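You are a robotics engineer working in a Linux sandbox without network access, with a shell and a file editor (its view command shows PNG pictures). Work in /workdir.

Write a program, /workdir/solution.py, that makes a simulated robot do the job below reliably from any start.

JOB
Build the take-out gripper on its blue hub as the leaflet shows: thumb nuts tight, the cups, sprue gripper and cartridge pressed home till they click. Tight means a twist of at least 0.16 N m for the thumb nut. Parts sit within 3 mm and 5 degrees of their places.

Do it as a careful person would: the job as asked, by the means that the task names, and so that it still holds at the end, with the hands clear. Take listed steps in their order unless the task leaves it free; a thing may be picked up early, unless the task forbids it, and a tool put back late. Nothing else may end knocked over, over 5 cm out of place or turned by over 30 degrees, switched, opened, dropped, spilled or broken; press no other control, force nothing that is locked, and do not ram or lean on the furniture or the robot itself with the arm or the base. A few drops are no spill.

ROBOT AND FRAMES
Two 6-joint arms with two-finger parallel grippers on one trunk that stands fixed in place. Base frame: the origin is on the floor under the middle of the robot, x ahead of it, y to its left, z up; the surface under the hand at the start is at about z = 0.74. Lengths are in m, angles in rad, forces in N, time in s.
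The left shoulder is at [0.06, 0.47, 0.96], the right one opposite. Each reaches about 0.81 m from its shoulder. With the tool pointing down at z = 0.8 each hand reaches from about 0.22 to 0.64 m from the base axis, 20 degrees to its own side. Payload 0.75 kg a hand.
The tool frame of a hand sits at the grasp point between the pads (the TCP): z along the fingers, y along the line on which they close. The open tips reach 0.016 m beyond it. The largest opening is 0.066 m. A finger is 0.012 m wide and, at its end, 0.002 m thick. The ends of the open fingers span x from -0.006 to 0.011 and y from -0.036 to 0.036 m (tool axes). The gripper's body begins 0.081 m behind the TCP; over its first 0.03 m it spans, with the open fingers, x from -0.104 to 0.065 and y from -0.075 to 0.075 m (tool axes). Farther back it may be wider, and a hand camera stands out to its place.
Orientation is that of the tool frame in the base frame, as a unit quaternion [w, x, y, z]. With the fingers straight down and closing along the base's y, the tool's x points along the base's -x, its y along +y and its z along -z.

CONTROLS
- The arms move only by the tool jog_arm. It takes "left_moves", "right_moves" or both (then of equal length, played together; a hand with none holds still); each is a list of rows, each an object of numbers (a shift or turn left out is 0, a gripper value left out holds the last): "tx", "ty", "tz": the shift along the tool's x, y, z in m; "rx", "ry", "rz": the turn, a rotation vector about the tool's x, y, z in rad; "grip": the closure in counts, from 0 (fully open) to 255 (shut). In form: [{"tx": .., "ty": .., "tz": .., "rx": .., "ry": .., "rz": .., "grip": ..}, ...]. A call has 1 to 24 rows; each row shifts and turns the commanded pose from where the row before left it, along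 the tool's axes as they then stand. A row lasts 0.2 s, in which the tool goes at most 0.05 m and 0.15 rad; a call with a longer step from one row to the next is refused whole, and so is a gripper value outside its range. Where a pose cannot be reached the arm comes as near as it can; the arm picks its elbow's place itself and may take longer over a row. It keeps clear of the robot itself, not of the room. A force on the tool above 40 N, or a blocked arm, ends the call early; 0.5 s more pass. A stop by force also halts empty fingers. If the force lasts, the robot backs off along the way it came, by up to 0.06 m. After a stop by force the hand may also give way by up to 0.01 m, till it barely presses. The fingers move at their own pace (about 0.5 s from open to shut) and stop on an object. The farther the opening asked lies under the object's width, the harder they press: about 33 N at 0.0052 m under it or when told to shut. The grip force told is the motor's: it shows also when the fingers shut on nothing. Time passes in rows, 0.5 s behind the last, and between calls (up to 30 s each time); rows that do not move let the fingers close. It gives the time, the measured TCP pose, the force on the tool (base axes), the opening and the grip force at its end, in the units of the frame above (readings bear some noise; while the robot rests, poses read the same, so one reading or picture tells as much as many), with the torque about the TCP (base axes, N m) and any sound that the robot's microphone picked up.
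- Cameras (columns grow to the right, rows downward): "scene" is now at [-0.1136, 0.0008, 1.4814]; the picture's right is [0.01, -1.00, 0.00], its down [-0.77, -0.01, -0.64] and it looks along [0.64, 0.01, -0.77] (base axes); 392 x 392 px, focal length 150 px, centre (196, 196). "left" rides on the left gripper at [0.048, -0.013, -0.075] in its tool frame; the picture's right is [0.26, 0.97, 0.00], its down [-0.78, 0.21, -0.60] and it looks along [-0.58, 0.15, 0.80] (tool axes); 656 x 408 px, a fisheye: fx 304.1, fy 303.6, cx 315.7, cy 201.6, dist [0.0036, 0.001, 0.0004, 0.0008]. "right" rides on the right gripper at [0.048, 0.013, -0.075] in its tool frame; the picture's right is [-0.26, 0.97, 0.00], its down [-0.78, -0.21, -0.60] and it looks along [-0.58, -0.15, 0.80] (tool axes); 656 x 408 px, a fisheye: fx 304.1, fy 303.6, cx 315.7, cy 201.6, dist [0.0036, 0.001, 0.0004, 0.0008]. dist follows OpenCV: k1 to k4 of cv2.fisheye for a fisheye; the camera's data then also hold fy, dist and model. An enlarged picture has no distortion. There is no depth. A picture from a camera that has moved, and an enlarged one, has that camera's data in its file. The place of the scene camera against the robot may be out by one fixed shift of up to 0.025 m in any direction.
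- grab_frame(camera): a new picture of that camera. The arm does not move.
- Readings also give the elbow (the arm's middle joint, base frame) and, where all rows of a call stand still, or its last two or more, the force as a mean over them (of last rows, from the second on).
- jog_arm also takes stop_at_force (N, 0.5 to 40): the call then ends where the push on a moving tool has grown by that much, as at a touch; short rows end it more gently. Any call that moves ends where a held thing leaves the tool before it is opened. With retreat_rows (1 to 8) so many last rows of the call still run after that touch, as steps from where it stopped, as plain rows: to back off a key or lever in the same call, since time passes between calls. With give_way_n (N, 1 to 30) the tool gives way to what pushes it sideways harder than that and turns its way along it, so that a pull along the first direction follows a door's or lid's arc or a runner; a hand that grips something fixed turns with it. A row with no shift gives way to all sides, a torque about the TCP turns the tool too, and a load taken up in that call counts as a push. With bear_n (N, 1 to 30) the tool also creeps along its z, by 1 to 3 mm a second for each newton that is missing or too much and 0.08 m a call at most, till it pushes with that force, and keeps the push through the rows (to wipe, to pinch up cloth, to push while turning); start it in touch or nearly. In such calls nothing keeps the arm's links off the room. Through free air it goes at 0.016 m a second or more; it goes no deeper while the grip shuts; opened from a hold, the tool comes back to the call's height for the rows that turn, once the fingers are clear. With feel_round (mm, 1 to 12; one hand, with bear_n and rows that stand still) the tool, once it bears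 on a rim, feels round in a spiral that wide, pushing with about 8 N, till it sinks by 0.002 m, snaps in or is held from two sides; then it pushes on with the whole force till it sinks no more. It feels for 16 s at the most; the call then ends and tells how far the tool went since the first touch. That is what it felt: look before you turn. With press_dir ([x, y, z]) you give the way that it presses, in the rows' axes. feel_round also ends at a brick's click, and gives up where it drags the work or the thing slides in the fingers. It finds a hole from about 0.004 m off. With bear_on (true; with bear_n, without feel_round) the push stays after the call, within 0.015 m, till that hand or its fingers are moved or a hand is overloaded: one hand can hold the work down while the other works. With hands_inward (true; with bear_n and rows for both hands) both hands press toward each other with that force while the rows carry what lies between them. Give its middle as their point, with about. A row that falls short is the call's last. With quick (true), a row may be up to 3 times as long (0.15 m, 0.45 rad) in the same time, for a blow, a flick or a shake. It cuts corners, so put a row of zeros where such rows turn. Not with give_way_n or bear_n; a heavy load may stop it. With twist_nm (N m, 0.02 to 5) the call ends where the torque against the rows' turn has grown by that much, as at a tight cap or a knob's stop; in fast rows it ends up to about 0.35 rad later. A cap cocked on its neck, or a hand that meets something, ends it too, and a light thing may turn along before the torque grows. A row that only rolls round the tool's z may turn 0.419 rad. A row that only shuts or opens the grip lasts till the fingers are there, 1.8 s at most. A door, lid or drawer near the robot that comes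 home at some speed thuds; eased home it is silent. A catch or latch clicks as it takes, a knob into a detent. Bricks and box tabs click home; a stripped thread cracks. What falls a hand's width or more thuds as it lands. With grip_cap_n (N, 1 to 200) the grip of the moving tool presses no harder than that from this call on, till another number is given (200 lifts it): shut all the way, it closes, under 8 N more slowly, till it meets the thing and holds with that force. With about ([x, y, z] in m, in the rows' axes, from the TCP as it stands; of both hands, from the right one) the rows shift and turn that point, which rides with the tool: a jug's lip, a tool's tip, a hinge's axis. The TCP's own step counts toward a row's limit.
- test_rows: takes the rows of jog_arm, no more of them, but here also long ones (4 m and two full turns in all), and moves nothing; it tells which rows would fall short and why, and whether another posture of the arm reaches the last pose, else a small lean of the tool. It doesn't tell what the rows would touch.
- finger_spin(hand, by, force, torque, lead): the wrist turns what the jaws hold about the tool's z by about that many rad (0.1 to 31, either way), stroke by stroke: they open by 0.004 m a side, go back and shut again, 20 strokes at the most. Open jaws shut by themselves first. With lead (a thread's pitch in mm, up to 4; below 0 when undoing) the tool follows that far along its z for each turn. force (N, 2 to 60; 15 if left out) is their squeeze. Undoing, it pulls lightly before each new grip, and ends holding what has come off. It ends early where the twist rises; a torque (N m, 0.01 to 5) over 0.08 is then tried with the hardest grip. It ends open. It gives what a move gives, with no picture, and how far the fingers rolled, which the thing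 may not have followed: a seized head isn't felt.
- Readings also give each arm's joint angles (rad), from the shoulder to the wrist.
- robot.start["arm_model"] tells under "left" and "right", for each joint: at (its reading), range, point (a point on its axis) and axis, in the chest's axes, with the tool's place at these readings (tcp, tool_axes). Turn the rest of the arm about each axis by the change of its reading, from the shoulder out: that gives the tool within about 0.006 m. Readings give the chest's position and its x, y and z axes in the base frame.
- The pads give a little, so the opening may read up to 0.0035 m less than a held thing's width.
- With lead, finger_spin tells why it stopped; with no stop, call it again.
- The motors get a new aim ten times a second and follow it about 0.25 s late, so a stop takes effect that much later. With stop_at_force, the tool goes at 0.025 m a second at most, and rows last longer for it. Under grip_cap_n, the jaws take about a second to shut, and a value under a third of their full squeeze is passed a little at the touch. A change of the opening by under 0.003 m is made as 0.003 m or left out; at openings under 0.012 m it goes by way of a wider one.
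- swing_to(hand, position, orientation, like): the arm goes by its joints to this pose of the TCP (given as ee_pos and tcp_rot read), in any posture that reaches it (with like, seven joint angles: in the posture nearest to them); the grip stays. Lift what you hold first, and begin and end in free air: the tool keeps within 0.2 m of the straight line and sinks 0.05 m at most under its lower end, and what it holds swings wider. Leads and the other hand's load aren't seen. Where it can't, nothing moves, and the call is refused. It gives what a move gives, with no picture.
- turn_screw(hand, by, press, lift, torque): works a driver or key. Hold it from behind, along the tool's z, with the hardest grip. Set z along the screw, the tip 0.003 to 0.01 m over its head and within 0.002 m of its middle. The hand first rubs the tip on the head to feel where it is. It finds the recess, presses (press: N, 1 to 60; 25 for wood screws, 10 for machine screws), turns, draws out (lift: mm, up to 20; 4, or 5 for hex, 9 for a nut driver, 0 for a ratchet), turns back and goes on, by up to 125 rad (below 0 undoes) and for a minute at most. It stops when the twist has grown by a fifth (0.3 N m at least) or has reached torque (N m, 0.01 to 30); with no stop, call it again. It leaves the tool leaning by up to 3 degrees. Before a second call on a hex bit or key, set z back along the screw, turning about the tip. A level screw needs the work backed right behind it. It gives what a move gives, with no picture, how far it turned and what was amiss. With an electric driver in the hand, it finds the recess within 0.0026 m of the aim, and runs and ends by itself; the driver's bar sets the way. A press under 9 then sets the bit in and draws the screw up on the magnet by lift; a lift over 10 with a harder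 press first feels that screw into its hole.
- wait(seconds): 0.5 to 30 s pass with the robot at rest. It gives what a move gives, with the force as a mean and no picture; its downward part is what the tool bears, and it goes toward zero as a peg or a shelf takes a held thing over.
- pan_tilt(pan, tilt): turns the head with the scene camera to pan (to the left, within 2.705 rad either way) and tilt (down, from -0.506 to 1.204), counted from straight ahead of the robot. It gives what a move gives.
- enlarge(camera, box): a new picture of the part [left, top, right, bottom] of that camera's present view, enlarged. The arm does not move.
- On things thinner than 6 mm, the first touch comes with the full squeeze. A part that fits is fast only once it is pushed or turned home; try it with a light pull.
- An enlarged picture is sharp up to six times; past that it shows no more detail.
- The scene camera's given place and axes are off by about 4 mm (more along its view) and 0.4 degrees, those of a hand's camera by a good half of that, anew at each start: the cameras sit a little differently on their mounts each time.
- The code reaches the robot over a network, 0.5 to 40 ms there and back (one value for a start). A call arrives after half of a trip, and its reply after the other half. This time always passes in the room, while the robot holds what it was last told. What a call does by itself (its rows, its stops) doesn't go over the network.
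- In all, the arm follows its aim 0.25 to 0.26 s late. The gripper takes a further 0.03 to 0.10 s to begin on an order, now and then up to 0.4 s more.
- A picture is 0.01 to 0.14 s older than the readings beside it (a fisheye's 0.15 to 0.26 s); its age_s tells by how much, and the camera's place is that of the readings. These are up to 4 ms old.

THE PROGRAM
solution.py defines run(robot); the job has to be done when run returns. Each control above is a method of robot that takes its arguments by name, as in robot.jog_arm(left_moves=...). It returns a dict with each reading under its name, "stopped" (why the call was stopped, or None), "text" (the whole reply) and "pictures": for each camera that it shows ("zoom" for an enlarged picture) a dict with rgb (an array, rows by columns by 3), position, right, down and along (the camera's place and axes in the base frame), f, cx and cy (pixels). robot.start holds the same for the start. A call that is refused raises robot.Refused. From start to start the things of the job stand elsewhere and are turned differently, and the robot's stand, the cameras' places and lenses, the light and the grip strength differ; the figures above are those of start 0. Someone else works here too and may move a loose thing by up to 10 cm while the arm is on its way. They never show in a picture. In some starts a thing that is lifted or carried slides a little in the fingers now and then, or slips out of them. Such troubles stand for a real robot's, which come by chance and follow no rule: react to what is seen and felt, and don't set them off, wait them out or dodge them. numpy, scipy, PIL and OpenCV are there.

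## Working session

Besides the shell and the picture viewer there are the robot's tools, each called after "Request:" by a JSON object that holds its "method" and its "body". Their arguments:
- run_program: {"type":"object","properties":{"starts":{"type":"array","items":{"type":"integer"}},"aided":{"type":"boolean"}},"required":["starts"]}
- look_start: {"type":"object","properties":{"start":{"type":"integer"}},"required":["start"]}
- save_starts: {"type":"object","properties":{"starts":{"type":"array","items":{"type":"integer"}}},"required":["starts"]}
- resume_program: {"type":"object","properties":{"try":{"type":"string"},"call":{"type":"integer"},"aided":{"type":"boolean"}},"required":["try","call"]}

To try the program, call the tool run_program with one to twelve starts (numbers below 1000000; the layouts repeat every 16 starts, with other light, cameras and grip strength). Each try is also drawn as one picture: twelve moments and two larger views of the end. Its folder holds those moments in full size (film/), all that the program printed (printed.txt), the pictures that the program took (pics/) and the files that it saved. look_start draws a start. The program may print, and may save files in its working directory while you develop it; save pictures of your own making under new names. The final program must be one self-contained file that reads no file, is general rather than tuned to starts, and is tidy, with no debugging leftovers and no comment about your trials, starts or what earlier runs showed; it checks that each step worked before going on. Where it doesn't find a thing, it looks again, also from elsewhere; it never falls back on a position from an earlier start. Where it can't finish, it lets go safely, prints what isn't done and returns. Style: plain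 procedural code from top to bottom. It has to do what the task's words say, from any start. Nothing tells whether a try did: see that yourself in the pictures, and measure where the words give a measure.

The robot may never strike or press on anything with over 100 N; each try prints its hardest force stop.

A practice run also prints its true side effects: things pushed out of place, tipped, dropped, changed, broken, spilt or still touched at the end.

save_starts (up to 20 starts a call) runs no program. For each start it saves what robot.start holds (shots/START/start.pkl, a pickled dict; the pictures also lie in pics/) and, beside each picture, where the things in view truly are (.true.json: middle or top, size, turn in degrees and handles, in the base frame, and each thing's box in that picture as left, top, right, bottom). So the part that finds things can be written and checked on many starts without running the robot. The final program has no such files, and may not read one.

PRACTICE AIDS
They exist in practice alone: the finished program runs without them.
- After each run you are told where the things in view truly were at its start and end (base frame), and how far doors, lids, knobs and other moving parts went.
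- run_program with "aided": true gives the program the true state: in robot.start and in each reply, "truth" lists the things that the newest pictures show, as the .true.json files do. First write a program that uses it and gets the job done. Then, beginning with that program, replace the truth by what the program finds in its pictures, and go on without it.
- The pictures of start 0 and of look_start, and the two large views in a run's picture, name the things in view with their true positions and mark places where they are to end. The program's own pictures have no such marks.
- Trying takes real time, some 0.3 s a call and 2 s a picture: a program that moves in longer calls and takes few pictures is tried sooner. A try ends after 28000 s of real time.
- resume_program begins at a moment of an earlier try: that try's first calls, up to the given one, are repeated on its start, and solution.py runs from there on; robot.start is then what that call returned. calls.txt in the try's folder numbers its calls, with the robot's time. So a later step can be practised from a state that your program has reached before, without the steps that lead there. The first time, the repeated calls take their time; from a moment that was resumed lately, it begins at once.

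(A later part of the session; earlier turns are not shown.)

View /workdir/runs/025_start1/film.png

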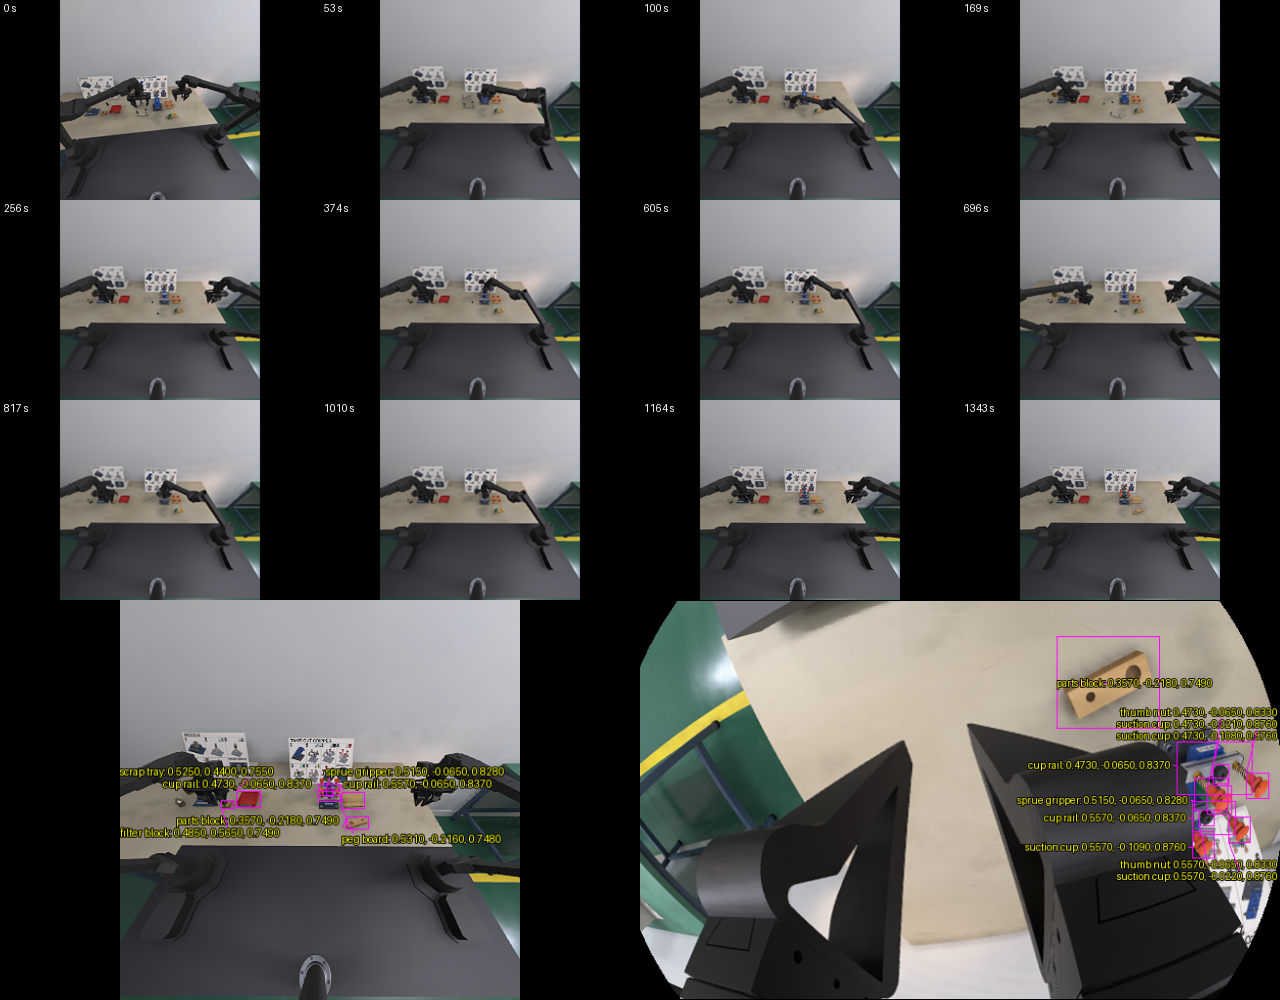

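```bash
cd /workdir && sed -n 1,400p runs/025_start1/dbg.txt | cut -c1-190 | grep -v "found\|hub 0\.\|free 0" | head -210
```

```text
  [17] survey 14
  [20] fingers 1.00 [ 0.14  0.22 -1.34  0.06 -0.02 -0.1 ] cast [-0.09  0.09  0.  ]
left map [ -7.29   7.03  -0.14 -13.04   1.31   0.6  -24.9  -41.73  34.31   0.81   2.34  -0.54]
  [33] fingers 0.94 [ 0.73 -2.12  2.36  0.32 -0.17 -0.05] cast [0.   0.02 0.  ]
right map [ -1.95  16.11  -0.06   2.59   1.41   0.66 -27.1  -17.49 -24.99   0.2    0.42  -0.39]
CHECKPOINT 0 51 76.0 real 79 cpu 21
  [58] survey 14
plan cup rail [(np.float64(4.7), True), (-997.0, True), (np.float64(3.7), False), (np.float64(-699.4), False)] right m1.7 c2.6 y0 t33 h87>90 start [-0.11  0.18] goal [0.04 0.   0.07]
  [62] locate cup rail 0.90 [ 0.38  1.85 -0.45  0.    0.    0.38]
  [64] locate cup rail 0.79 [-0.44 -0.59 -0.38  0.    0.   -0.03]
closed 0.0198 30.4 [-0.41 -0.19  0.03] [ 4.51  6.11 -0.39]
lifted 0.0198 [ 5.   6.1 -3.1]
  [73] grip cup rail 0.68 [-0.75  0.21 -0.67 -0.   -0.    0.  ]
  [75] grip cup rail 0.72 [ 0.01 -0.17 -0.05  0.   -0.   -0.  ]
  tried [0. 0. 0.] landed [-0.84 -0.22  0.  ] 26.6 [0.  1.3 0.2]
  rail [ 0.05  0.37 -0.53 -0.05 -0.08 -0.05] [-2.3 -1.6  5.3]
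  rail [ 0.05  0.37 -0.53 -0.05 -0.08 -0.05] [-2.3 -1.6  5.3]
  rail [ 0.05  0.37 -0.53 -0.05 -0.08 -0.05] [-2.3 -1.6  5.3]
  rail [ 0.05  0.37 -0.53 -0.05 -0.08 -0.05] [-2.3 -1.6  5.3]
  rail [ 0.05  0.37 -0.53 -0.05 -0.08 -0.05] [-2.3 -1.6  5.3]
  rail [ 0.05  0.37 -0.53 -0.05 -0.08 -0.05] [-2.3 -1.6  5.3]
  [81] seat cup rail 0.74 [ 0.43  0.32  0.    0.    0.   -0.04]
CHECKPOINT 1 81 None real 120 cpu 28
  [90] survey 14
plan cup rail [(-997.0, True), (np.float64(6.8), False), (np.float64(-698.1), False)] left m7.9 c7.9 y44 t0 h-19>-70 start [0.06 0.23] goal [-0.22  0.11  0.  ]
  [94] locate cup rail 0.92 [ 0.47 -0.48 -1.48  0.    0.   -0.51]
  [96] locate cup rail 0.90 [ 0.05  0.14 -0.18  0.    0.    0.01]
closed 0.0135 30.6 [-0.49  0.46  1.58] [ 0.95 -0.7  -0.18]
lifted 0.0135 [ 1.  -0.4 -3. ]
  [107] grip cup rail 0.92 [-1.16  0.36  0.7   0.67  1.75 -0.1 ]
  [109] grip cup rail 0.91 [ 0.09  0.01 -0.17 -0.   -0.   -0.  ]
down [ 0.09 -0.96 -2.27  0.03  0.11 -0.13] [0.6 0.4 5.3]
  [121] survey 14
plan cup rail [(np.float64(9.4), True)] right m6.4 c5.7 y0 t0 h70>90 start [-0.22  0.1 ] goal [-0.04  0.    0.07]
  [125] locate cup rail 0.91 [-0.48  1.49 -0.46  0.    0.    0.29]
  [127] locate cup rail 0.92 [-0.21  0.17  0.07  0.    0.    0.03]
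closed 0.0198 29.5 [-0.37 -0.3   0.3 ] [-3.02 -6.78  1.93]
lifted 0.0198 [ 1.4  3.4 -3.3]
  [133] grip cup rail 0.90 [-0.06  0.05 -0.27  0.   -0.    0.  ]
  [135] grip cup rail 0.91 [ 0.01 -0.03 -0.01  0.   -0.    0.  ]
  tried [0. 0. 0.] landed [-0.7  -0.36  0.  ] 26.4 [-4.6 -3.6 -1. ]
  rail [-0.1   0.41 -0.66  0.07 -0.06  0.17] [1.4 1.8 7.4]
  rail [-0.1   0.41 -0.66  0.07 -0.06  0.17] [1.4 1.8 7.4]
  rail [-0.1   0.41 -0.66  0.07 -0.06  0.17] [1.4 1.8 7.4]
  rail [-0.1   0.41 -0.66  0.07 -0.06  0.17] [1.4 1.8 7.4]
  rail [-0.1   0.41 -0.66  0.07 -0.06  0.17] [1.4 1.8 7.4]
  rail [-0.1   0.41 -0.66  0.07 -0.06  0.17] [1.4 1.8 7.4]
  [141] seat cup rail 0.94 [ 0.01  0.55 -0.64  0.    0.    0.13]
CHECKPOINT 2 141 None real 185 cpu 36
  [150] survey 14
plan thumb nut [(np.float64(3.8), True), (np.float64(5.9), False), (np.float64(3.4), False), (-997.0, True), (np.float64(5.9), False), (np.float64(-698.5), False)] left m7.9 c7.9 y0 t0 h-40>
  [154] locate thumb nut 0.87 [ 0.09  0.71  0.25  0.    0.   -0.  ]
  [156] locate thumb nut 0.82 [ 0.29 -0.33 -0.35  0.    0.    0.  ]
closed 0.0225 30.5 [0.11 0.03 0.55] [ 1.41 -0.86  0.12]
lifted 0.0225 [ 0.2 -0.2 -2.7]
  [161] grip thumb nut 0.84 [0.42 0.18 0.08 0.   0.   0.  ]
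  [163] grip thumb nut 0.84 [-0.07  0.    0.19  0.    0.    0.  ]
down [-0.6  -0.24  0.2   0.04 -0.06 -0.06] [-0.7  0.7  6.4]
  [175] survey 14
plan thumb nut [(np.float64(3.8), True), (np.float64(5.7), False), (np.float64(3.3), False), (np.float64(8.0), True)] right m5.0 c5.6 y0 t18 h60>60 start [-0.19  0.07] goal [0.04 0.   0.09]
  [179] locate thumb nut 0.87 [-0.76  0.85  0.44  0.    0.   -0.  ]
  [181] locate thumb nut 0.86 [ 0.3   0.36  0.03  0.    0.   -0.  ]
closed 0.0225 29.7 [ 0.45 -0.48 -0.87] [-0.77 -1.14  3.3 ]
lifted 0.0225 [-0.7  0.1 -2.4]
  [185] grip thumb nut 0.94 [ 0.15  0.03  0.   -0.   -0.    0.  ]
     free 1.00 [-0.3  -0.15  0.61 -0.2  -1.3   0.07]
  [187] grip thumb nut 0.94 [ 0.01 -0.01 -0.01 -0.   -0.    0.  ]
  tried [0. 0. 0.] landed [-0.32  0.13  0.  ] 7.9 [1.8 2.3 1.3]
strokes 18.0 65.0 10.0
  stroke 0 [41.21 -0.24 95.73] h 10.1 [-3.8 -3.4 -0.4] [0.11 0.08 0.06] 0.0228 30.0
  stroke 0 [42.12 -0.08 96.62] h 10.0 [-6.4 -5.8  0.4] [0.23 0.07 0.05] 0.0225 29.1
  stroke 0 [42.09 -0.26 96.94] h 10.2 [-6.  -5.7  0.7] [ 0.24 -0.11  0.09] 0.0225 30.6
  stroke 0 [43.55  0.06 97.45] h 10.5 [-4.3 -3.9 -0.5] [ 0.06 -0.04  0.06] 0.0225 29.9
  stroke 0 [41.33 -0.17 96.94] h 10.2 [-7.  -7.1  1. ] [ 0.08 -0.01  0.06] 0.0228 30.1
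  stroke 0 [41.88 -0.1  97.08] h 10.2 [-6.1 -6.9  0.2] [0.23 0.03 0.06] 0.0228 29.8
  stroke 0 [41.97 -0.13 97.23] h 10.1 [-6.9 -5.4  0.8] [0.21 0.01 0.09] 0.0228 29.3
  stroke 0 [41.66 -0.14 96.11] h 10.1 [-5.8 -5.3  0.9] [0.21 0.09 0.06] 0.0225 30.4
  stroke 0 [42.4  -0.1  94.83] h 10.4 [-4.  -3.7  0.3] [ 0.1  -0.07  0.06] 0.0225 30.1
  stroke 0 [41.11 -0.21 97.15] h 10.2 [-6.1 -5.5  1.2] [0.18 0.13 0.06] 0.0225 30.1
  stroke 0 [41.28 -0.23 96.71] h 10.1 [-7.7 -8.2  1.7] [0.2  0.05 0.07] 0.0225 30.0
  stroke 0 [42.08 -0.23 97.39] h 10.1 [-4.3 -2.8  0.7] [0.02 0.1  0.05] 0.0228 30.8
  stroke 0 [42.5  -0.09 97.36] h 10.1 [-3.1 -3.   1. ] [-0.1   0.03  0.11] 0.0228 30.6
  stroke 0 [42.15 -0.23 97.06] h 10.5 [-5.7 -6.5  0. ] [-0.02  0.03  0.11] 0.0228 29.7
  stroke 0 [42.15 -0.2  97.34] h 10.2 [-6.9 -6.7  0.1] [0.11 0.02 0.07] 0.0225 30.1
  stroke 0 [41.74 -0.16 96.98] h 10.0 [-6.3 -6.9 -0.5] [0.17 0.07 0.08] 0.0225 30.6
  stroke 0 [42.43  0.04 97.69] h 10.3 [-1.2 -0.8  4.7] [-0.04  0.21  0.07] 0.0225 30.0
  stroke 0 [42.38 -0.11 98.04] h 10.1 [-4.5 -3.7  1.5] [0.03 0.17 0.06] 0.0228 29.9
  stroke 0 [41.87  0.07 96.92] h 10.2 [-6.5 -6.4  0.9] [ 0.21 -0.02  0.08] 0.0228 30.1
  stroke 0 [41.19 -0.28 96.85] h 10.0 [-9.2 -8.5  2. ] [0.21 0.01 0.07] 0.0228 30.3
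  stroke 0 [42.78 -0.11 97.59] h 10.3 [-5.7 -5.   0.1] [0.22 0.04 0.06] 0.0228 30.4
  stroke 0 [41.77 -0.18 97.74] h 10.1 [ 0.4 -0.2  4.8] [-0.04  0.22  0.08] 0.0225 30.4
  stroke 0 [42.23 -0.04 97.73] h 10.3 [-1.3 -0.5  4.3] [-0.05  0.23  0.05] 0.0225 30.2
  stroke 0 [42.03 -0.04 97.32] h 10.1 [-7.3 -6.5  1.1] [0.21 0.01 0.06] 0.0225 29.8
  stroke 0 [42.    0.04 97.44] h 10.3 [-6.5 -7.1  0.5] [ 0.2  -0.01  0.06] 0.0228 30.1
  stroke 0 [41.97  0.07 97.12] h 10.2 [-7.3 -5.8  2.4] [0.07 0.09 0.09] 0.0228 29.8
  stroke 0 [41.93 -0.1  96.87] h 10.4 [-6.2 -4.4 -0.2] [0.24 0.06 0.07] 0.0228 29.7
  stroke 0 [42.33 -0.1  97.48] h 10.4 [-2.9 -2.4  0.4] [0.   0.05 0.07] 0.0225 29.6
  stroke 0 [42.6   0.01 98.01] h 10.3 [-6.4 -5.5  0.1] [0.16 0.08 0.09] 0.0225 30.2
  stroke 0 [42.72  0.2  97.32] h 10.1 [-0.9 -0.1  4.2] [-0.06  0.17  0.06] 0.0225 29.9
  stroke 0 [42.72 -0.07 97.37] h 10.4 [0.5 0.8 3.9] [-0.13  0.16  0.05] 0.0228 29.5
  stroke 0 [42.06 -0.16 96.81] h 10.3 [-5.1 -4.2  0.2] [0.04 0.19 0.07] 0.0228 29.5
  stroke 0 [42.23 -0.22 97.37] h 10.2 [-5.2 -4.8  0. ] [0.22 0.05 0.06] 0.0228 29.6
  stroke 0 [41.89 -0.17 96.16] h 10.0 [-0.4 -0.2  3.8] [-0.05  0.19 -0.02] 0.0225 29.5
  stroke 0 [41.61 -0.17 97.02] h 10.4 [-6.9 -6.9  1. ] [0.22 0.07 0.05] 0.0225 30.0
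  stroke 0 [42.31 -0.05 97.34] h 10.1 [-3.3 -3.9  0.1] [0.15 0.04 0.06] 0.0225 30.4
  stroke 0 [41.78 -0.22 97.48] h 10.3 [-3.9 -2.8  0.9] [-0.09  0.15  0.09] 0.0228 29.7
  stroke 0 [41.7  -0.1  97.21] h 10.5 [-4.3 -4.9 -0.4] [-0.11  0.03  0.09] 0.0228 30.0
  stroke 0 [42.2   0.03 97.27] h 10.4 [-6.3 -5.4 -0.6] [0.1  0.07 0.21] 0.0228 30.2
   [351] jog_arm stopped: stopped in row 3 (right hand): the torque grew by the amount asked; the commanded pose is now the measured one
  stroke 0 [41.83  0.06 97.8 ] h 51.1 [-4.2 -4.  -4.7] [ 0.09 -0.11  0.02] 0.0225 30.3
   [356] jog_arm stopped: stopped in row 7 (right hand): the torque grew by the amount asked; the commanded pose is now the measured one
  stroke 1 [41.63 -0.25 96.79] h 48.3 [-3.7 -3.1 -5.8] [ 0.15 -0.12  0.01] 0.0225 29.9
  stroke 2 [42.84  0.19 98.04] h 10.5 [-4.9 -5.3  0.3] [ 0.08 -0.01  0.37] 0.0225 29.8
  [364] seat thumb nut 0.85 [-0.26  0.12  0.19  0.    0.   -0.  ]
  [366] seat thumb nut 0.78 [ 0.16  0.05  3.04  0.    0.   -0.  ]
SAY [366] Trying again: the thumb nut does not show in its seat.
  [375] survey 14
strokes 18.0 65.0 10.0
   [381] jog_arm stopped: stopped in row 5 (right hand): the torque grew by the amount asked; the commanded pose is now the measured one
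  stroke 0 [42.05  0.11 98.74] h 45.8 [-1.3 -0.8 -3.4] [-0.05 -0.12 -0.02] 0.0222 30.2
   [386] jog_arm stopped: stopped in row 9 (right hand): the torque grew by the amount asked; the commanded pose is now the measured one
  stroke 1 [41.17 -0.67 96.65] h 42.3 [-1.6 -0.1 -3.7] [-0.06 -0.15  0.04] 0.0225 30.1
   [391] jog_arm stopped: stopped in row 9 (right hand): the torque grew by the amount asked; the commanded pose is now the measured one
  stroke 2 [41.08 -0.71 97.01] h 41.7 [-1.  -0.9 -2.4] [-0.13 -0.16  0.02] 0.0225 30.4
  [395] seat thumb nut 0.85 [-0.11  0.46  0.45  0.    0.   -0.  ]
  [397] seat thumb nut 0.79 [-0.35 -0.14  0.1   0.    0.   -0.  ]
CHECKPOINT 3 397 None real 510 cpu 60
  [406] survey 14
plan thumb nut [(np.float64(3.7), True), (np.float64(7.6), False), (np.float64(4.1), False)] left m7.9 c7.9 y0 t0 h-50>-50 start [-0.03  0.15] goal [-0.16  0.11  0.  ]
  [410] locate thumb nut 0.82 [ 0.47  0.06  0.39  0.    0.   -0.  ]
  [412] locate thumb nut 0.87 [-0.28  0.16 -0.51  0.    0.    0.  ]
closed 0.0225 30.2 [-0.83 -0.3   0.23] [-1.12  0.39  3.24]
lifted 0.0225 [ 3.6 -2.1 -2.5]
  [416] grip thumb nut 0.89 [-0.39  0.14  0.23 -0.   -0.    0.  ]
  [418] grip thumb nut 0.89 [-0.05 -0.01  0.13 -0.   -0.    0.  ]
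down [-1.33 -0.59 -0.65  0.07  0.2  -0.06] [-2.4  1.7  6.8]
  [430] survey 14
plan thumb nut [(np.float64(10.5), True)] right m7.5 c7.3 y0 t0 h60>50 start [-0.16  0.1 ] goal [-0.04  0.    0.09]
  [434] locate thumb nut 0.91 [-0.05  1.06  0.57  0.    0.    0.  ]
  [436] locate thumb nut 0.81 [-0.31 -0.25 -0.06  0.    0.   -0.  ]
closed 0.0222 30.9 [1.23 1.42 6.41] [-2.3  -4.17  1.02]
lifted 0.0222 [ 0.3 -0.4 -2.3]
  [447] grip thumb nut 0.87 [-0.12 -0.03  0.14 -0.   -0.    0.  ]
  [449] grip thumb nut 0.82 [ 0.44  0.05 -1.26 -0.   -0.    0.  ]
  tried [0. 0. 0.] landed [0.11 0.47 0.  ] 9.5 [-1.3 -1.7  0.7]
     pushed [-0.17 -0.13  6.47 -0.19  0.1   0.16] [2.5  2.97 4.06]
strokes 0.0 135.0 45.0
  stroke 0 [-42.34  -0.08  92.37] h 45.4 [-1.8 -1.8  0.4] [0.17 0.01 0.03] 0.0225 29.9
  stroke 0 [-43.12  -1.13  94.55] h 45.4 [-3.7 -3.6  0. ] [0.04 0.02 0.06] 0.0225 30.2
  stroke 0 [-43.    -0.86  96.13] h 45.3 [-2.2 -3.   1.9] [-0.07  0.07  0.11] 0.0225 30.0
  stroke 0 [-42.7   -0.35  95.98] h 45.4 [-3.5 -4.   2.3] [0.1  0.11 0.11] 0.0225 29.8
  stroke 0 [-42.58  -0.39  95.75] h 45.5 [-4.1 -3.2  0.2] [0.1  0.04 0.09] 0.0225 30.0
  stroke 0 [-41.85  -0.1   96.89] h 45.5 [3.6 2.3 6.3] [-0.11  0.18  0.05] 0.0225 29.9
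  stroke 0 [-42.62  -0.74  97.07] h 45.3 [0.2 1.  6.6] [-0.06  0.06  0.08] 0.0225 30.4
  stroke 0 [-42.17  -0.07  96.66] h 45.4 [2.2 2.9 6.3] [-0.07  0.17  0.07] 0.0225 29.5
  stroke 0 [-42.38  -0.29  97.87] h 45.4 [1.2 1.5 7. ] [-0.06  0.07  0.1 ] 0.0225 30.2
  stroke 0 [-42.03   0.27  97.5 ] h 45.5 [4.3 2.8 7.1] [-0.14  0.16  0.08] 0.0225 30.4
  stroke 0 [-41.94   0.31  96.44] h 45.1 [-0.8 -1.4  2.9] [0.18 0.1  0.08] 0.0225 30.0
  stroke 0 [-42.15   0.25  97.67] h 45.2 [3.  2.7 7.7] [-0.15  0.17  0.06] 0.0225 29.9
  stroke 0 [-42.15   0.1   96.53] h 45.4 [-0.1  0.6  5.7] [-0.06  0.1   0.1 ] 0.0225 30.3
  stroke 0 [-42.42  -0.27  96.56] h 45.3 [0.5 0.5 6.5] [-0.05  0.11  0.05] 0.0225 30.7
  stroke 0 [-41.62   0.26  97.59] h 45.4 [-4.8 -4.9  0.1] [ 0.1  -0.13  0.1 ] 0.0225 30.0
  stroke 0 [-42.18  -0.19  97.44] h 45.4 [-0.9 -0.5  6. ] [-0.08  0.1   0.04] 0.0225 29.9
  stroke 0 [-42.2   -0.04  97.5 ] h 45.2 [ 0.5 -0.7  7.2] [-0.09  0.13  0.04] 0.0225 29.9
  stroke 0 [-42.37  -0.42  96.91] h 45.3 [-4.9 -3.6  0.4] [ 0.   -0.17  0.07] 0.0225 29.7
  stroke 0 [-42.35  -0.19  97.21] h 45.3 [-1.6 -1.6  5.2] [-0.05 -0.05  0.11] 0.0225 30.5
  stroke 0 [-42.05   0.19  96.97] h 45.2 [1.3 0.3 4.8] [-0.08  0.11  0.07] 0.0225 30.1
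  stroke 0 [-41.97   0.25  97.88] h 45.2 [1.6 1.7 7.6] [-0.1   0.17  0.07] 0.0225 30.2
  stroke 0 [-42.03   0.12  95.93] h 45.3 [4.2 4.3 5.6] [-0.11  0.17  0.08] 0.0225 29.8
  stroke 0 [-41.89   0.29  96.4 ] h 45.2 [0.8 0.7 6.6] [-0.1   0.2   0.12] 0.0225 29.8
  stroke 0 [-42.63  -0.56  96.67] h 45.4 [0.9 2.3 5.5] [-0.08  0.11  0.06] 0.0225 30.2
   [554] jog_arm stopped: stopped in row 13 (right hand): the torque grew by the amount asked; the commanded pose is now the measured one
  stroke 0 [-41.63   0.16  96.79] h 52.8 [6.  5.1 2.5] [-0.06  0.13  0.01] 0.0225 30.4
   [559] jog_arm stopped: stopped in row 3 (right hand): the torque grew by the amount asked; the commanded pose is now the measured one
  stroke 1 [-41.96  -0.4   97.21] h 132.5 [3.2 3.3 1.4] [-0.07  0.07  0.01] 0.0228 30.2
   [564] jog_arm stopped: stopped in row 11 (right hand): the torque grew by the amount asked; the commanded pose is now the measured one
  stroke 2 [-42.33   0.12  96.98] h 107.2 [4.7 4.5 4.4] [-0.07 -0.02  0.08] 0.0225 29.9
  [568] seat thumb nut 0.79 [-0.58  0.   -0.06  0.    0.    0.  ]
  [570] seat thumb nut 0.77 [-0.16 -0.36  1.01  0.    0.   -0.  ]
CHECKPOINT 4 570 None real 746 cpu 76
  [579] survey 14
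plan suction cup [(np.float64(8.3), True), (np.float64(8.5), True), (np.float64(8.5), True), (np.float64(8.3), True)] right m5.5 c7.2 y0 t27 h60>40 start [ 0.05 -0.11] goal [0.04 0.04 0.12]
  [583] locate suction cup 0.94 [-0.3  -0.24 -0.46  0.    0.   -0.  ]
  [585] locate suction cup 0.93 [-0.09 -0.13 -0.08  0.    0.   -0.  ]
closed 0.0279 30.1 [-0.87  0.63  0.43] [-0.79 -0.51  0.02]
lifted 0.0282 [ 0.9  0.1 -2.2]
  [591] grip suction cup 0.93 [-0.04 -0.05 -0.73  0.   -0.   -0.  ]
  [593] grip suction cup 0.92 [ 0.03  0.01 -0.07  0.   -0.   -0.  ]
  tried [0. 0. 0.] landed [0.95 0.07 0.  ] 5.2 [-1.2  0.6  4.6]
     pushed [ 0.87  0.29  4.89  0.2  -0.08  0.08] [-1.22 -0.49  4.03]
     press 8 [1.46 0.32 4.31] [-0.08  0.51  6.56] 0.0282
     press 12 [1.35 0.09 0.71] [1.16 1.62 8.66] 0.0282
     press 16 [ 1.12 -0.15  0.68] [-1.47 -0.46  9.83] 0.0282
     press 20 [ 0.96 -0.22  0.26] [-1.97 -1.08 13.81] 0.0282
     press 24 [ 0.98 -0.09  0.05] [ 1.89  2.06 18.87] 0.0282
   [601] heard snap
     press 28 [ 0.49 -0.43 -0.64] [-3.85 -2.37 20.84] 0.0282
  [605] seat suction cup 0.92 [ 0.6  -0.39 -0.35  0.    0.   -0.  ]
CHECKPOINT 5 605 None real 784 cpu 81
  [614] survey 14
plan suction cup [(np.float64(10.0), True), (np.float64(10.1), True), (np.float64(10.1), True)] right m7.1 c7.9 y0 t12 h20>30 start [ 0.05 -0.18] goal [ 0.04 -0.04  0.12]
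  [618] locate suction cup 0.97 [ 0.33 -0.6  -0.88  0.    0.    0.  ]
  [620] locate suction cup 0.97 [-0.36  0.18 -0.    0.    0.    0.  ]
closed 0.0267 30.5 [-0.1  -0.34 -0.06] [ 0.1  -0.16  1.21]
lifted 0.027 [ 0.1  0.1 -2.3]
  [624] grip suction cup 0.75 [-0.21 -0.07 -1.52  0.   -0.   -0.  ]
  [626] grip suction cup 0.78 [-0.03  0.01 -0.04  0.   -0.   -0.  ]
  tried [0. 0. 0.] landed [ 0.02 -0.07  0.  ] 0.6 [0.6 1.8 2.9]
     press 8 [0.43 0.34 0.22] [ 2.25  2.06 10.8 ] 0.027
     press 12 [0.36 0.29 0.28] [ 0.82  1.16 10.35] 0.027
```

```bash
cd /workdir && for s in 0 2 3; do echo == $s; grep -A200 "CHECKPOINT 8" runs/025_start$s/dbg.txt | cut -c1-170 | grep -v "found\|hub 0\.\|free " | head -90; done | head -200
```

```text
== 0
CHECKPOINT 8 643 None real 815 cpu 97
  [652] survey 14
plan sprue gripper [(np.float64(6.8), True)] right m3.8 c3.4 y0 t12 h1>-0 start [-0.14 -0.08] goal [0.   0.   0.07]
  [656] locate sprue gripper 0.84 [ 1.2  -0.49 -0.73  0.    0.    0.69]
  [658] locate sprue gripper 0.85 [ 0.09 -0.16 -0.    0.    0.   -0.03]
closed 0.0189 32.8 [ 0.34 -0.17  0.53] [1.35 1.4  3.24]
lifted 0.0189 [ 0.   0.3 -3.9]
  [665] grip sprue gripper 0.79 [ 0.33  0.1  -0.25 -0.   -0.    0.  ]
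  [667] grip sprue gripper 0.77 [ 0.19  0.11 -0.51 -0.    0.    0.  ]
  tried [0. 0. 0.] landed [0.12 0.83 0.  ] 11.2 [ 2.9  3.  10.1]
     pushed [ 0.09  0.79 11.15  0.16 -0.17  0.17] [1.92 2.48 9.26]
     pushed [ 0.1   0.72 11.14  0.16 -0.17  0.14] [1.21 1.84 9.33]
  tried [ 0.   -0.25  0.  ] landed [-0.55 -0.55  0.  ] 11.0 [-5.3 -3.   5.3]
     pushed [ 0.05 -0.42 10.95  0.12 -0.16  0.01] [0.19 0.94 8.52]
     pushed [-0.05 -0.4  10.97  0.07 -0.06 -0.01] [-5.33 -4.67  6.68]
  tried [ 0.25 -0.25  0.  ] landed [ 0.72 -2.06  0.  ] 11.2 [-2.  -0.8  6.8]
     pushed [ 1.83 -1.38 11.05  0.08 -0.12 -0.11] [-0.22  1.    9.33]
     pushed [ 1.91 -1.38 11.02  0.07 -0.11 -0.12] [0.22 0.96 8.48]
  [680] grip sprue gripper 0.82 [ 1.19  0.   -0.72  0.94  2.25 -0.42]
  tried [0.25 0.   0.  ] landed [0.72 0.8  0.  ] 10.9 [2.3 3.7 9. ]
     pushed [ 0.81  0.88 10.95 -0.08 -0.19  0.3 ] [2.04 2.57 9.62]
     pushed [ 1.26  0.84 10.84 -0.04 -0.26  0.25] [ 2.    2.76 10.81]
  tried [ 0.25 -0.25  0.  ] landed [ 0.93 -0.76  0.  ] 10.9 [ 3.   2.7 10.3]
     pushed [ 1.13 -0.61 10.93  0.06 -0.23  0.22] [ 2.67  3.06 10.5 ]
     pushed [ 1.48 -0.6  10.89  0.05 -0.35  0.18] [-0.05  0.67  9.16]
  tried [-0.25  0.    0.  ] landed [-1.24 -0.66  0.  ] 10.7 [-2.7 -2.   6.6]
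     pushed [-1.07 -0.54 10.77 -0.08  0.09  0.06] [-3.72 -2.94  6.62]
     pushed [-0.91 -0.58 10.68 -0.06  0.09 -0.  ] [-0.63 -0.19  9.23]
  [693] grip sprue gripper 0.82 [ 0.16 -0.04  0.07  0.21  3.42  0.17]
  tried [0. 0. 0.] landed [0.65 0.5  0.  ] 10.9 [-1.9 -1.3  5.1]
     pushed [ 0.94  0.57 10.79  0.03 -0.38  0.32] [0.98 1.31 7.78]
     pushed [ 0.73  0.46 10.77  0.05 -0.2   0.21] [-2.15 -1.87  5.75]
  tried [-0.5   0.25  0.  ] landed [-0.6   0.15  0.  ] 10.9 [-0.9  0.2  6.4]
     pushed [-0.    0.31 10.7  -0.02 -0.12 -0.  ] [0.26 1.22 7.85]
     pushed [ 0.26  0.2  10.84 -0.04 -0.23  0.02] [-2.11 -1.42  7.37]
  tried [ 0.25 -0.75  0.  ] landed [-0.52  0.56  0.  ] 10.6 [1.3 2.4 9.5]
     pushed [-0.52  0.56 10.61 -0.07 -0.28  0.43] [0.75 1.98 9.5 ]
     pushed [-0.54  0.58 10.62  0.02 -0.19  0.22] [-0.86  0.17  7.88]
  [706] grip sprue gripper 0.80 [-0.31 -0.06 -0.53 -0.23  4.9   0.02]
  tried [ 0.25 -0.75  0.  ] landed [ 1.37 -0.92  0.  ] 11.3 [1.1 3.7 9.2]
     pushed [ 1.4  -1.07 11.29 -0.1  -0.35  0.38] [1.61 2.79 8.65]
     pushed [ 1.65 -1.   11.18 -0.07 -0.42  0.41] [ 1.6   1.91 10.13]
  tried [ 0. -1.  0.] landed [ 0.42 -1.04  0.  ] 11.3 [0.8 1.4 7.4]
     pushed [ 1.84 -1.17 11.05 -0.   -0.48  0.28] [1.57 2.51 9.88]
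     pushed [ 1.79 -1.12 11.05  0.03 -0.44  0.28] [0.11 1.13 8.26]
  tried [-1.25  1.25  0.  ] landed [-1.12  0.53  0.  ] 11.4 [-3.3 -3.1  4.5]
     pushed [-1.04  0.52 11.37 -0.25 -0.34  0.34] [-1.44 -0.84  6.46]
     pushed [-0.95  0.59 11.33 -0.03 -0.2   0.17] [-2.21 -2.38  9.  ]
  [719] grip sprue gripper 0.82 [-0.12 -0.18  0.66 -0.43  5.42 -0.23]
  tried [-0.25  2.    0.  ] landed [-1.13  3.51  0.  ] 11.2 [-0.2  0.4  8.7]
     pushed [-0.28  3.32 11.13  0.11 -0.5   0.3 ] [ 0.16  2.09 10.16]
     pushed [-0.39  3.34 11.19  0.15 -0.43  0.22] [-0.45 -0.7   6.63]
  tried [-0.25  2.    0.  ] landed [0.48 2.32 0.  ] 11.0 [-0.6  2.1  7.6]
     pushed [ 0.92  2.23 11.02  0.14 -0.33  0.09] [-0.66  0.51  7.94]
     pushed [ 0.78  2.01 11.04  0.12 -0.26  0.01] [-0.33 -0.57  7.25]
  tried [1.75 0.5  0.  ] landed [ 1.67 -0.02  0.  ] 10.8 [0.9 0.9 6.9]
     pushed [ 1.67 -0.02 10.81 -0.12 -0.21  0.47] [-0.38  0.94  7.61]
     pushed [ 2.15 -0.04 10.75 -0.1  -0.37  0.48] [ 0.09  1.49 10.24]
  [732] grip sprue gripper 0.80 [ 0.28  0.13 -0.26 -1.07  2.6  -0.69]
  tried [-0.75 -1.5   0.  ] landed [-2.05 -0.46  0.  ] 11.0 [-1.2  1.6  6.3]
     pushed [-1.92 -0.33 10.92 -0.07 -0.13  0.46] [-0.49  1.05  8.66]
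     pushed [-0.81 -0.32 10.77 -0.01 -0.37  0.6 ] [ 0.66  1.98 10.41]
  tried [-0.75 -1.75  0.  ] landed [ 0.23 -1.32  0.  ] 10.7 [-0.4 -1.   4.6]
     pushed [ 0.31 -1.33 10.66  0.1  -0.32  0.28] [0.01 1.33 7.89]
     pushed [ 0.25 -1.23 10.65  0.15 -0.28  0.27] [-1.41 -0.62  7.65]
  tried [-1.    1.75  0.  ] landed [-1.49  2.09  0.  ] 10.9 [-0.5  1.4  8.1]
     pushed [-1.5   1.98 10.88  0.03 -0.09  0.41] [-0.73  0.53  6.98]
     pushed [-1.51  2.   10.86  0.04 -0.1   0.36] [-0.55  1.13  7.32]
  [745] grip sprue gripper 0.78 [ 0.21 -0.   -0.37  0.18  2.61  0.23]
  tried [-1. -2.  0.] landed [-1.36 -1.9   0.  ] 11.2 [-1.7 -1.4  5.9]
     pushed [-1.28 -1.91 11.15 -0.17 -0.23  0.63] [-2.71 -1.25  6.55]
     pushed [-1.17 -1.89 11.19 -0.09 -0.21  0.56] [-1.78 -1.78  8.2 ]
  tried [1.75 1.25 0.  ] landed [ 1.93 -0.82  0.  ] 7.5 [-1.4 -2.   1.1]
     press 8 [ 2.92 -0.34  6.75] [-1.74 -0.45 13.98] 0.0189
     press 12 [ 2.7  -0.39  6.84] [ 0.58  1.67 13.59] 0.0189
     press 16 [ 2.67 -0.39  6.93] [ 5.3   7.11 16.2 ] 0.0189
     press 20 [ 2.7  -0.32  6.96] [ 4.8   5.96 19.51] 0.0189
     press 24 [ 2.77 -0.34  6.87] [ 1.5   1.48 21.56] 0.0189
     press 28 [ 2.9  -0.33  6.75] [ 5.12  5.82 27.95] 0.0189
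     press 32 [ 2.79 -0.39  6.66] [ 2.23  2.   28.79] 0.0189
     press 36 [ 3.15 -0.27  6.5 ] [ 5.2   5.04 34.77] 0.0189
     press 8 [2.11 0.43 5.8 ] [ 0.6   0.9  11.49] 0.0132
     press 12 [0.84 0.13 5.57] [-2.12 -2.46 12.53] 0.0132
     press 16 [0.72 0.09 5.57] [-0.69 -1.17 13.01] 0.0132
     press 20 [0.75 0.15 5.37] [-2.43 -2.95 17.25] 0.0132
     press 24 [1.03 0.18 5.25] [ 0.84  0.55 21.84] 0.0134
   [770] heard snap
     press 28 [ 0.6  -0.29  4.35] [-3.12 -4.4  23.07] 0.0132
  [773] seat sprue gripper 0.81 [0.32 0.2  0.39 0.   0.   0.52]
CHECKPOINT 9 773 None real 952 cpu 102
== 2
CHECKPOINT 8 653 None real 863 cpu 88
  [662] survey 14
plan sprue gripper [(np.float64(6.9), True)] right m3.9 c3.5 y0 t12 h13>-0 start [-0.12 -0.13] goal [0.   0.   0.07]
  [665] locate sprue gripper 0.81 [ 1.2  -0.45 -0.4   0.    0.   -0.07]
  [667] locate sprue gripper 0.85 [-0.03  0.05  0.23  0.    0.   -0.12]
closed 0.0192 33.0 [ 0.48  1.   -0.06] [-1.38 -1.36  0.51]
lifted 0.0192 [ 0.3  0.1 -2.8]
  [672] grip sprue gripper 0.91 [-0.34 -0.13  0.37  0.76 -0.49  0.56]
  [674] grip sprue gripper 0.84 [ 0.33  0.12 -0.63  0.    0.   -0.  ]
  tried [0. 0. 0.] landed [-0.44 -0.48  0.  ] 6.5 [-4.3 -3.3 -1.4]
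     press 8 [-0.36 -0.49  0.47] [2.17 2.89 8.37] 0.0192
     press 12 [-0.47 -0.69  0.53] [-3.42 -2.92  5.89] 0.0192
     press 16 [-0.29 -0.7   0.45] [ 2.08  3.   12.14] 0.0192
     press 20 [-0.21 -0.83  0.4 ] [-1.91 -1.33 13.01] 0.0192
     press 24 [-0.13 -0.91  0.2 ] [-2.47 -1.86 17.61] 0.0192
   [681] heard snap
     press 28 [ 0.26 -0.57 -0.85] [ 3.47  3.77 22.33] 0.0192
  [685] seat sprue gripper 0.82 [0.43 0.38 0.09 0.   0.   0.24]
CHECKPOINT 9 685 None real 896 cpu 91
  [694] survey 14
plan vacuum cartridge [(np.float64(3.9), True)] right m0.9 c1.9 y0 t33 h100>40 start [-0.11 -0.2 ] goal [0.09 0.   0.07]
  [698] locate vacuum cartridge 0.99 [ 1.19 -1.11  1.02  0.    0.   -0.  ]
  [700] locate vacuum cartridge 0.96 [-0.03 -0.18  0.08  0.    0.   -0.  ]
closed 0.0144 33.5 [-0.49 -0.3  -0.9 ] [ 0.78 -0.66  3.15]
lifted 0.0144 [-1.2 -0.8 -2.6]
  [704] grip vacuum cartridge 0.95 [ 0.07 -0.12  0.5   0.    0.   -0.  ]
  [707] grip vacuum cartridge 0.90 [-0.07  0.04  0.2   0.    0.   -0.  ]
  tried [0. 0. 0.] landed [-0.17  1.81  0.  ] 12.4 [0.4 1.2 5.8]
     pushed [-1.7   0.65 12.43  0.38  0.21  0.15] [-1.47 -0.7   5.33]
     pushed [-1.52  0.89 12.24  0.48  0.21  0.13] [0.37 0.64 9.62]
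  tried [0. 0. 0.] landed [-0.46  0.19  0.  ] 12.1 [-3.6 -2.2  5.1]
     pushed [-0.03  0.09 11.68 -0.01  0.11  0.16] [-2.76 -1.68  3.85]
     pushed [ 0.31  0.36 11.28  0.1   0.06  0.1 ] [1.   0.73 4.65]
  tried [ 0.25 -0.25  0.  ] landed [0.66 0.08 0.  ] 11.4 [1.4 0.9 2.9]
     pushed [ 0.43  0.62 11.08  0.32  0.2   0.11] [-1.91 -0.79  2.55]
     pushed [ 0.52  0.78 11.05  0.35  0.28  0.08] [1.24 1.2  3.96]
  [720] grip vacuum cartridge 0.79 [-0.07  0.1   0.12 -0.   -0.    0.  ]
  tried [ 0.  -0.5  0. ] landed [0.54 0.17 0.  ] 11.3 [2.2 1.9 3.5]
     pushed [ 0.4   0.87 10.99  0.33  0.39  0.08] [-0.86 -0.54  2.3 ]
     pushed [ 0.52  0.98 10.58  0.41  0.25  0.18] [2.59 2.4  5.7 ]
  tried [-0.25 -0.75  0.  ] landed [ 0.46 -0.09  0.  ] 11.4 [2.  1.7 3.6]
     pushed [ 0.46  0.56 11.12  0.51  0.29  0.22] [-0.71 -0.1   4.75]
     pushed [ 0.91 -0.06 10.95  0.29  0.24  0.17] [0.3  0.83 4.03]
  tried [-0.5  -0.75  0.  ] landed [-0.3  -0.45  0.  ] 11.3 [1.6 0.8 2.6]
     pushed [ 0.37 -0.43 11.27  0.51  0.24  0.23] [2.97 2.37 4.01]
     pushed [ 0.46 -1.35 11.48  0.14  0.21  0.26] [-0.37  0.15  3.03]
  [733] grip vacuum cartridge 0.64 [ 0.07  0.05 -0.27  0.13 -3.07 -0.08]
  tried [-1.25  0.25  0.  ] landed [-1.56  0.59  0.  ] 12.4 [-0.9 -1.6  3.8]
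     pushed [-1.26 -1.59 12.29  0.22  0.41  0.18] [0.8  1.05 8.2 ]
     pushed [-1.26 -1.54 12.3   0.22  0.45  0.17] [0.73 0.82 9.06]
  tried [-0.25 -1.25  0.  ] landed [-0.77 -0.52  0.  ] 12.2 [2.2 2.4 7.2]
     pushed [ 0.08 -1.03 12.27  0.27  0.54  0.26] [-2.27 -0.83  5.14]
     pushed [ 0.21 -0.99 12.16  0.5   0.53  0.24] [2.14 1.8  9.31]
  tried [ 0.5 -1.5  0. ] landed [-0.08 -2.11  0.  ] 12.1 [-0.6 -0.7  5.5]
     pushed [ 1.81 -1.21 11.97  0.15  0.38  0.08] [-3.37 -2.    4.58]
     pushed [ 1.87 -1.04 12.04  0.18  0.51  0.08] [-0.11  0.76  6.51]
  [746] grip vacuum cartridge 0.89 [-0.19 -0.03  0.26  0.    2.54  0.  ]
  tried [ 1.25 -1.    0.  ] landed [ 1.25 -1.11  0.  ] 11.0 [0.6 1.1 3.3]
     pushed [1.09 0.63 9.08 0.39 0.48 0.09] [2.81 3.49 3.58]
     pushed [ 1.4  -2.23  4.85 -0.43  0.3   0.17] [-1.76 -0.07  2.04]
     press 8 [ 0.39 -1.71  1.34] [-0.28  0.05  6.06] 0.0144
     press 12 [ 0.43 -1.61  1.28] [-1.21 -0.47  7.  ] 0.0144
     press 16 [ 0.52 -1.57  1.05] [ 1.12  1.07 11.12] 0.0144
     press 20 [ 0.68 -1.51  0.84] [-1.78 -1.39 14.27] 0.0144
   [754] heard snap
     press 24 [ 1.6  -0.74 -0.07] [ 4.56  3.78 17.23] 0.0144
  [758] seat vacuum cartridge 0.94 [ 0.69  1.71 -0.02  0.    0.    0.  ]
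SAY [760] The take-out gripper is built.
END 760 real 975 cpu 95
== 3
CHECKPOINT 8 679 None real 890 cpu 87
  [688] survey 14
plan sprue gripper [(np.float64(6.9), True)] right m3.9 c3.5 y0 t12 h15>-0 start [-0.09 -0.08] goal [0.   0.   0.07]
  [692] locate sprue gripper 0.77 [ 0.97 -0.16 -0.62  0.    0.    1.28]
  [694] locate sprue gripper 0.78 [ 0.16 -0.08  0.02  0.    0.   -0.2 ]
closed 0.0189 32.8 [ 0.48 -0.04  0.89] [ 0.95  0.86 -0.37]
lifted 0.0189 [-0.6 -0.4 -3.4]
  [704] grip sprue gripper 0.77 [ 0.87 -0.06 -0.88  0.    0.   -0.  ]
  [706] grip sprue gripper 0.80 [ 0.03  0.01 -0.15  0.    0.   -0.  ]
  tried [0. 0. 0.] landed [-0.46 -2.1   0.  ] 11.8 [3.  3.1 0.3]
     pushed [-0.14 -1.84 11.59  0.07  0.08 -0.39] [3.78 4.4  2.42]
     pushed [ 0.03 -1.84 11.44  0.2  -0.09 -0.33] [4.02 4.09 6.94]
  tried [0. 0. 0.] landed [-0.04 -0.2   0.  ] 10.6 [6.8 7.3 0.3]
     pushed [-0.97 -0.75 11.35 -0.03  0.2  -0.27] [-2.05 -1.34 -0.7 ]
     pushed [-0.21 -0.1   9.    0.15  0.05 -0.2 ] [1.67 2.4  0.49]
  tried [0.   0.25 0.  ] landed [ 0.22 -0.1   0.  ] 10.7 [5.1 7.  1.4]
     pushed [ 0.14 -0.44 10.74  0.05  0.01 -0.16] [0.07 1.15 0.07]
     pushed [-0.23 -0.24  9.47  0.15  0.09 -0.23] [1.44 2.46 0.91]
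  [719] grip sprue gripper 0.84 [ 0.51  0.22 -0.23  0.25 -2.14  0.01]
  tried [-0.25  0.5   0.  ] landed [-0.08  0.91  0.  ] 13.6 [ 3.5  2.3 -0.6]
     pushed [-0.12 -0.92 11.13 -0.03  0.18 -0.22] [-1.29 -1.47 -0.58]
     pushed [ 0.07 -0.65 10.99  0.05  0.15 -0.21] [1.29 1.33 0.53]
  tried [-0.75 -0.25  0.  ] landed [-0.83 -0.33  0.  ] 11.6 [5.8 5.8 2.7]
     pushed [-0.97 -1.1  11.49  0.1  -0.05  0.08] [4.36 4.85 4.48]
     pushed [-1.22 -1.23 11.43  0.17 -0.05  0.1 ] [4.15 4.55 6.8 ]
  tried [ 1.   -0.25  0.  ] landed [ 0.6  -0.59  0.  ] 5.7 [ 8.5  7.4 -0.8]
     press 8 [ 0.47 -1.13  0.87] [4.66 5.66 5.24] 0.0189
     press 12 [ 0.2  -1.14  0.94] [-3.61 -2.    4.01] 0.0189
     press 16 [ 0.29 -1.23  0.76] [-3.26 -1.84  7.97] 0.0189
     press 20 [ 0.18 -1.25  0.54] [-0.28  0.76 11.02] 0.0189
     press 24 [ 0.07 -1.25  0.53] [ 0.12  0.22 12.16] 0.0189
     press 28 [ 0.01 -1.36  0.51] [ 2.83  3.73 14.71] 0.0189
     press 32 [-0.19 -1.28  0.62] [ 4.42  4.81 16.72] 0.0189
   [736] heard snap
     press 36 [-0.65 -0.49 -0.62] [ 5.27  6.2  17.25] 0.0189
  [740] seat sprue gripper 0.87 [ 0.46 -0.11 -0.8   0.    0.   -0.08]
CHECKPOINT 9 740 None real 948 cpu 90
  [749] survey 14
```

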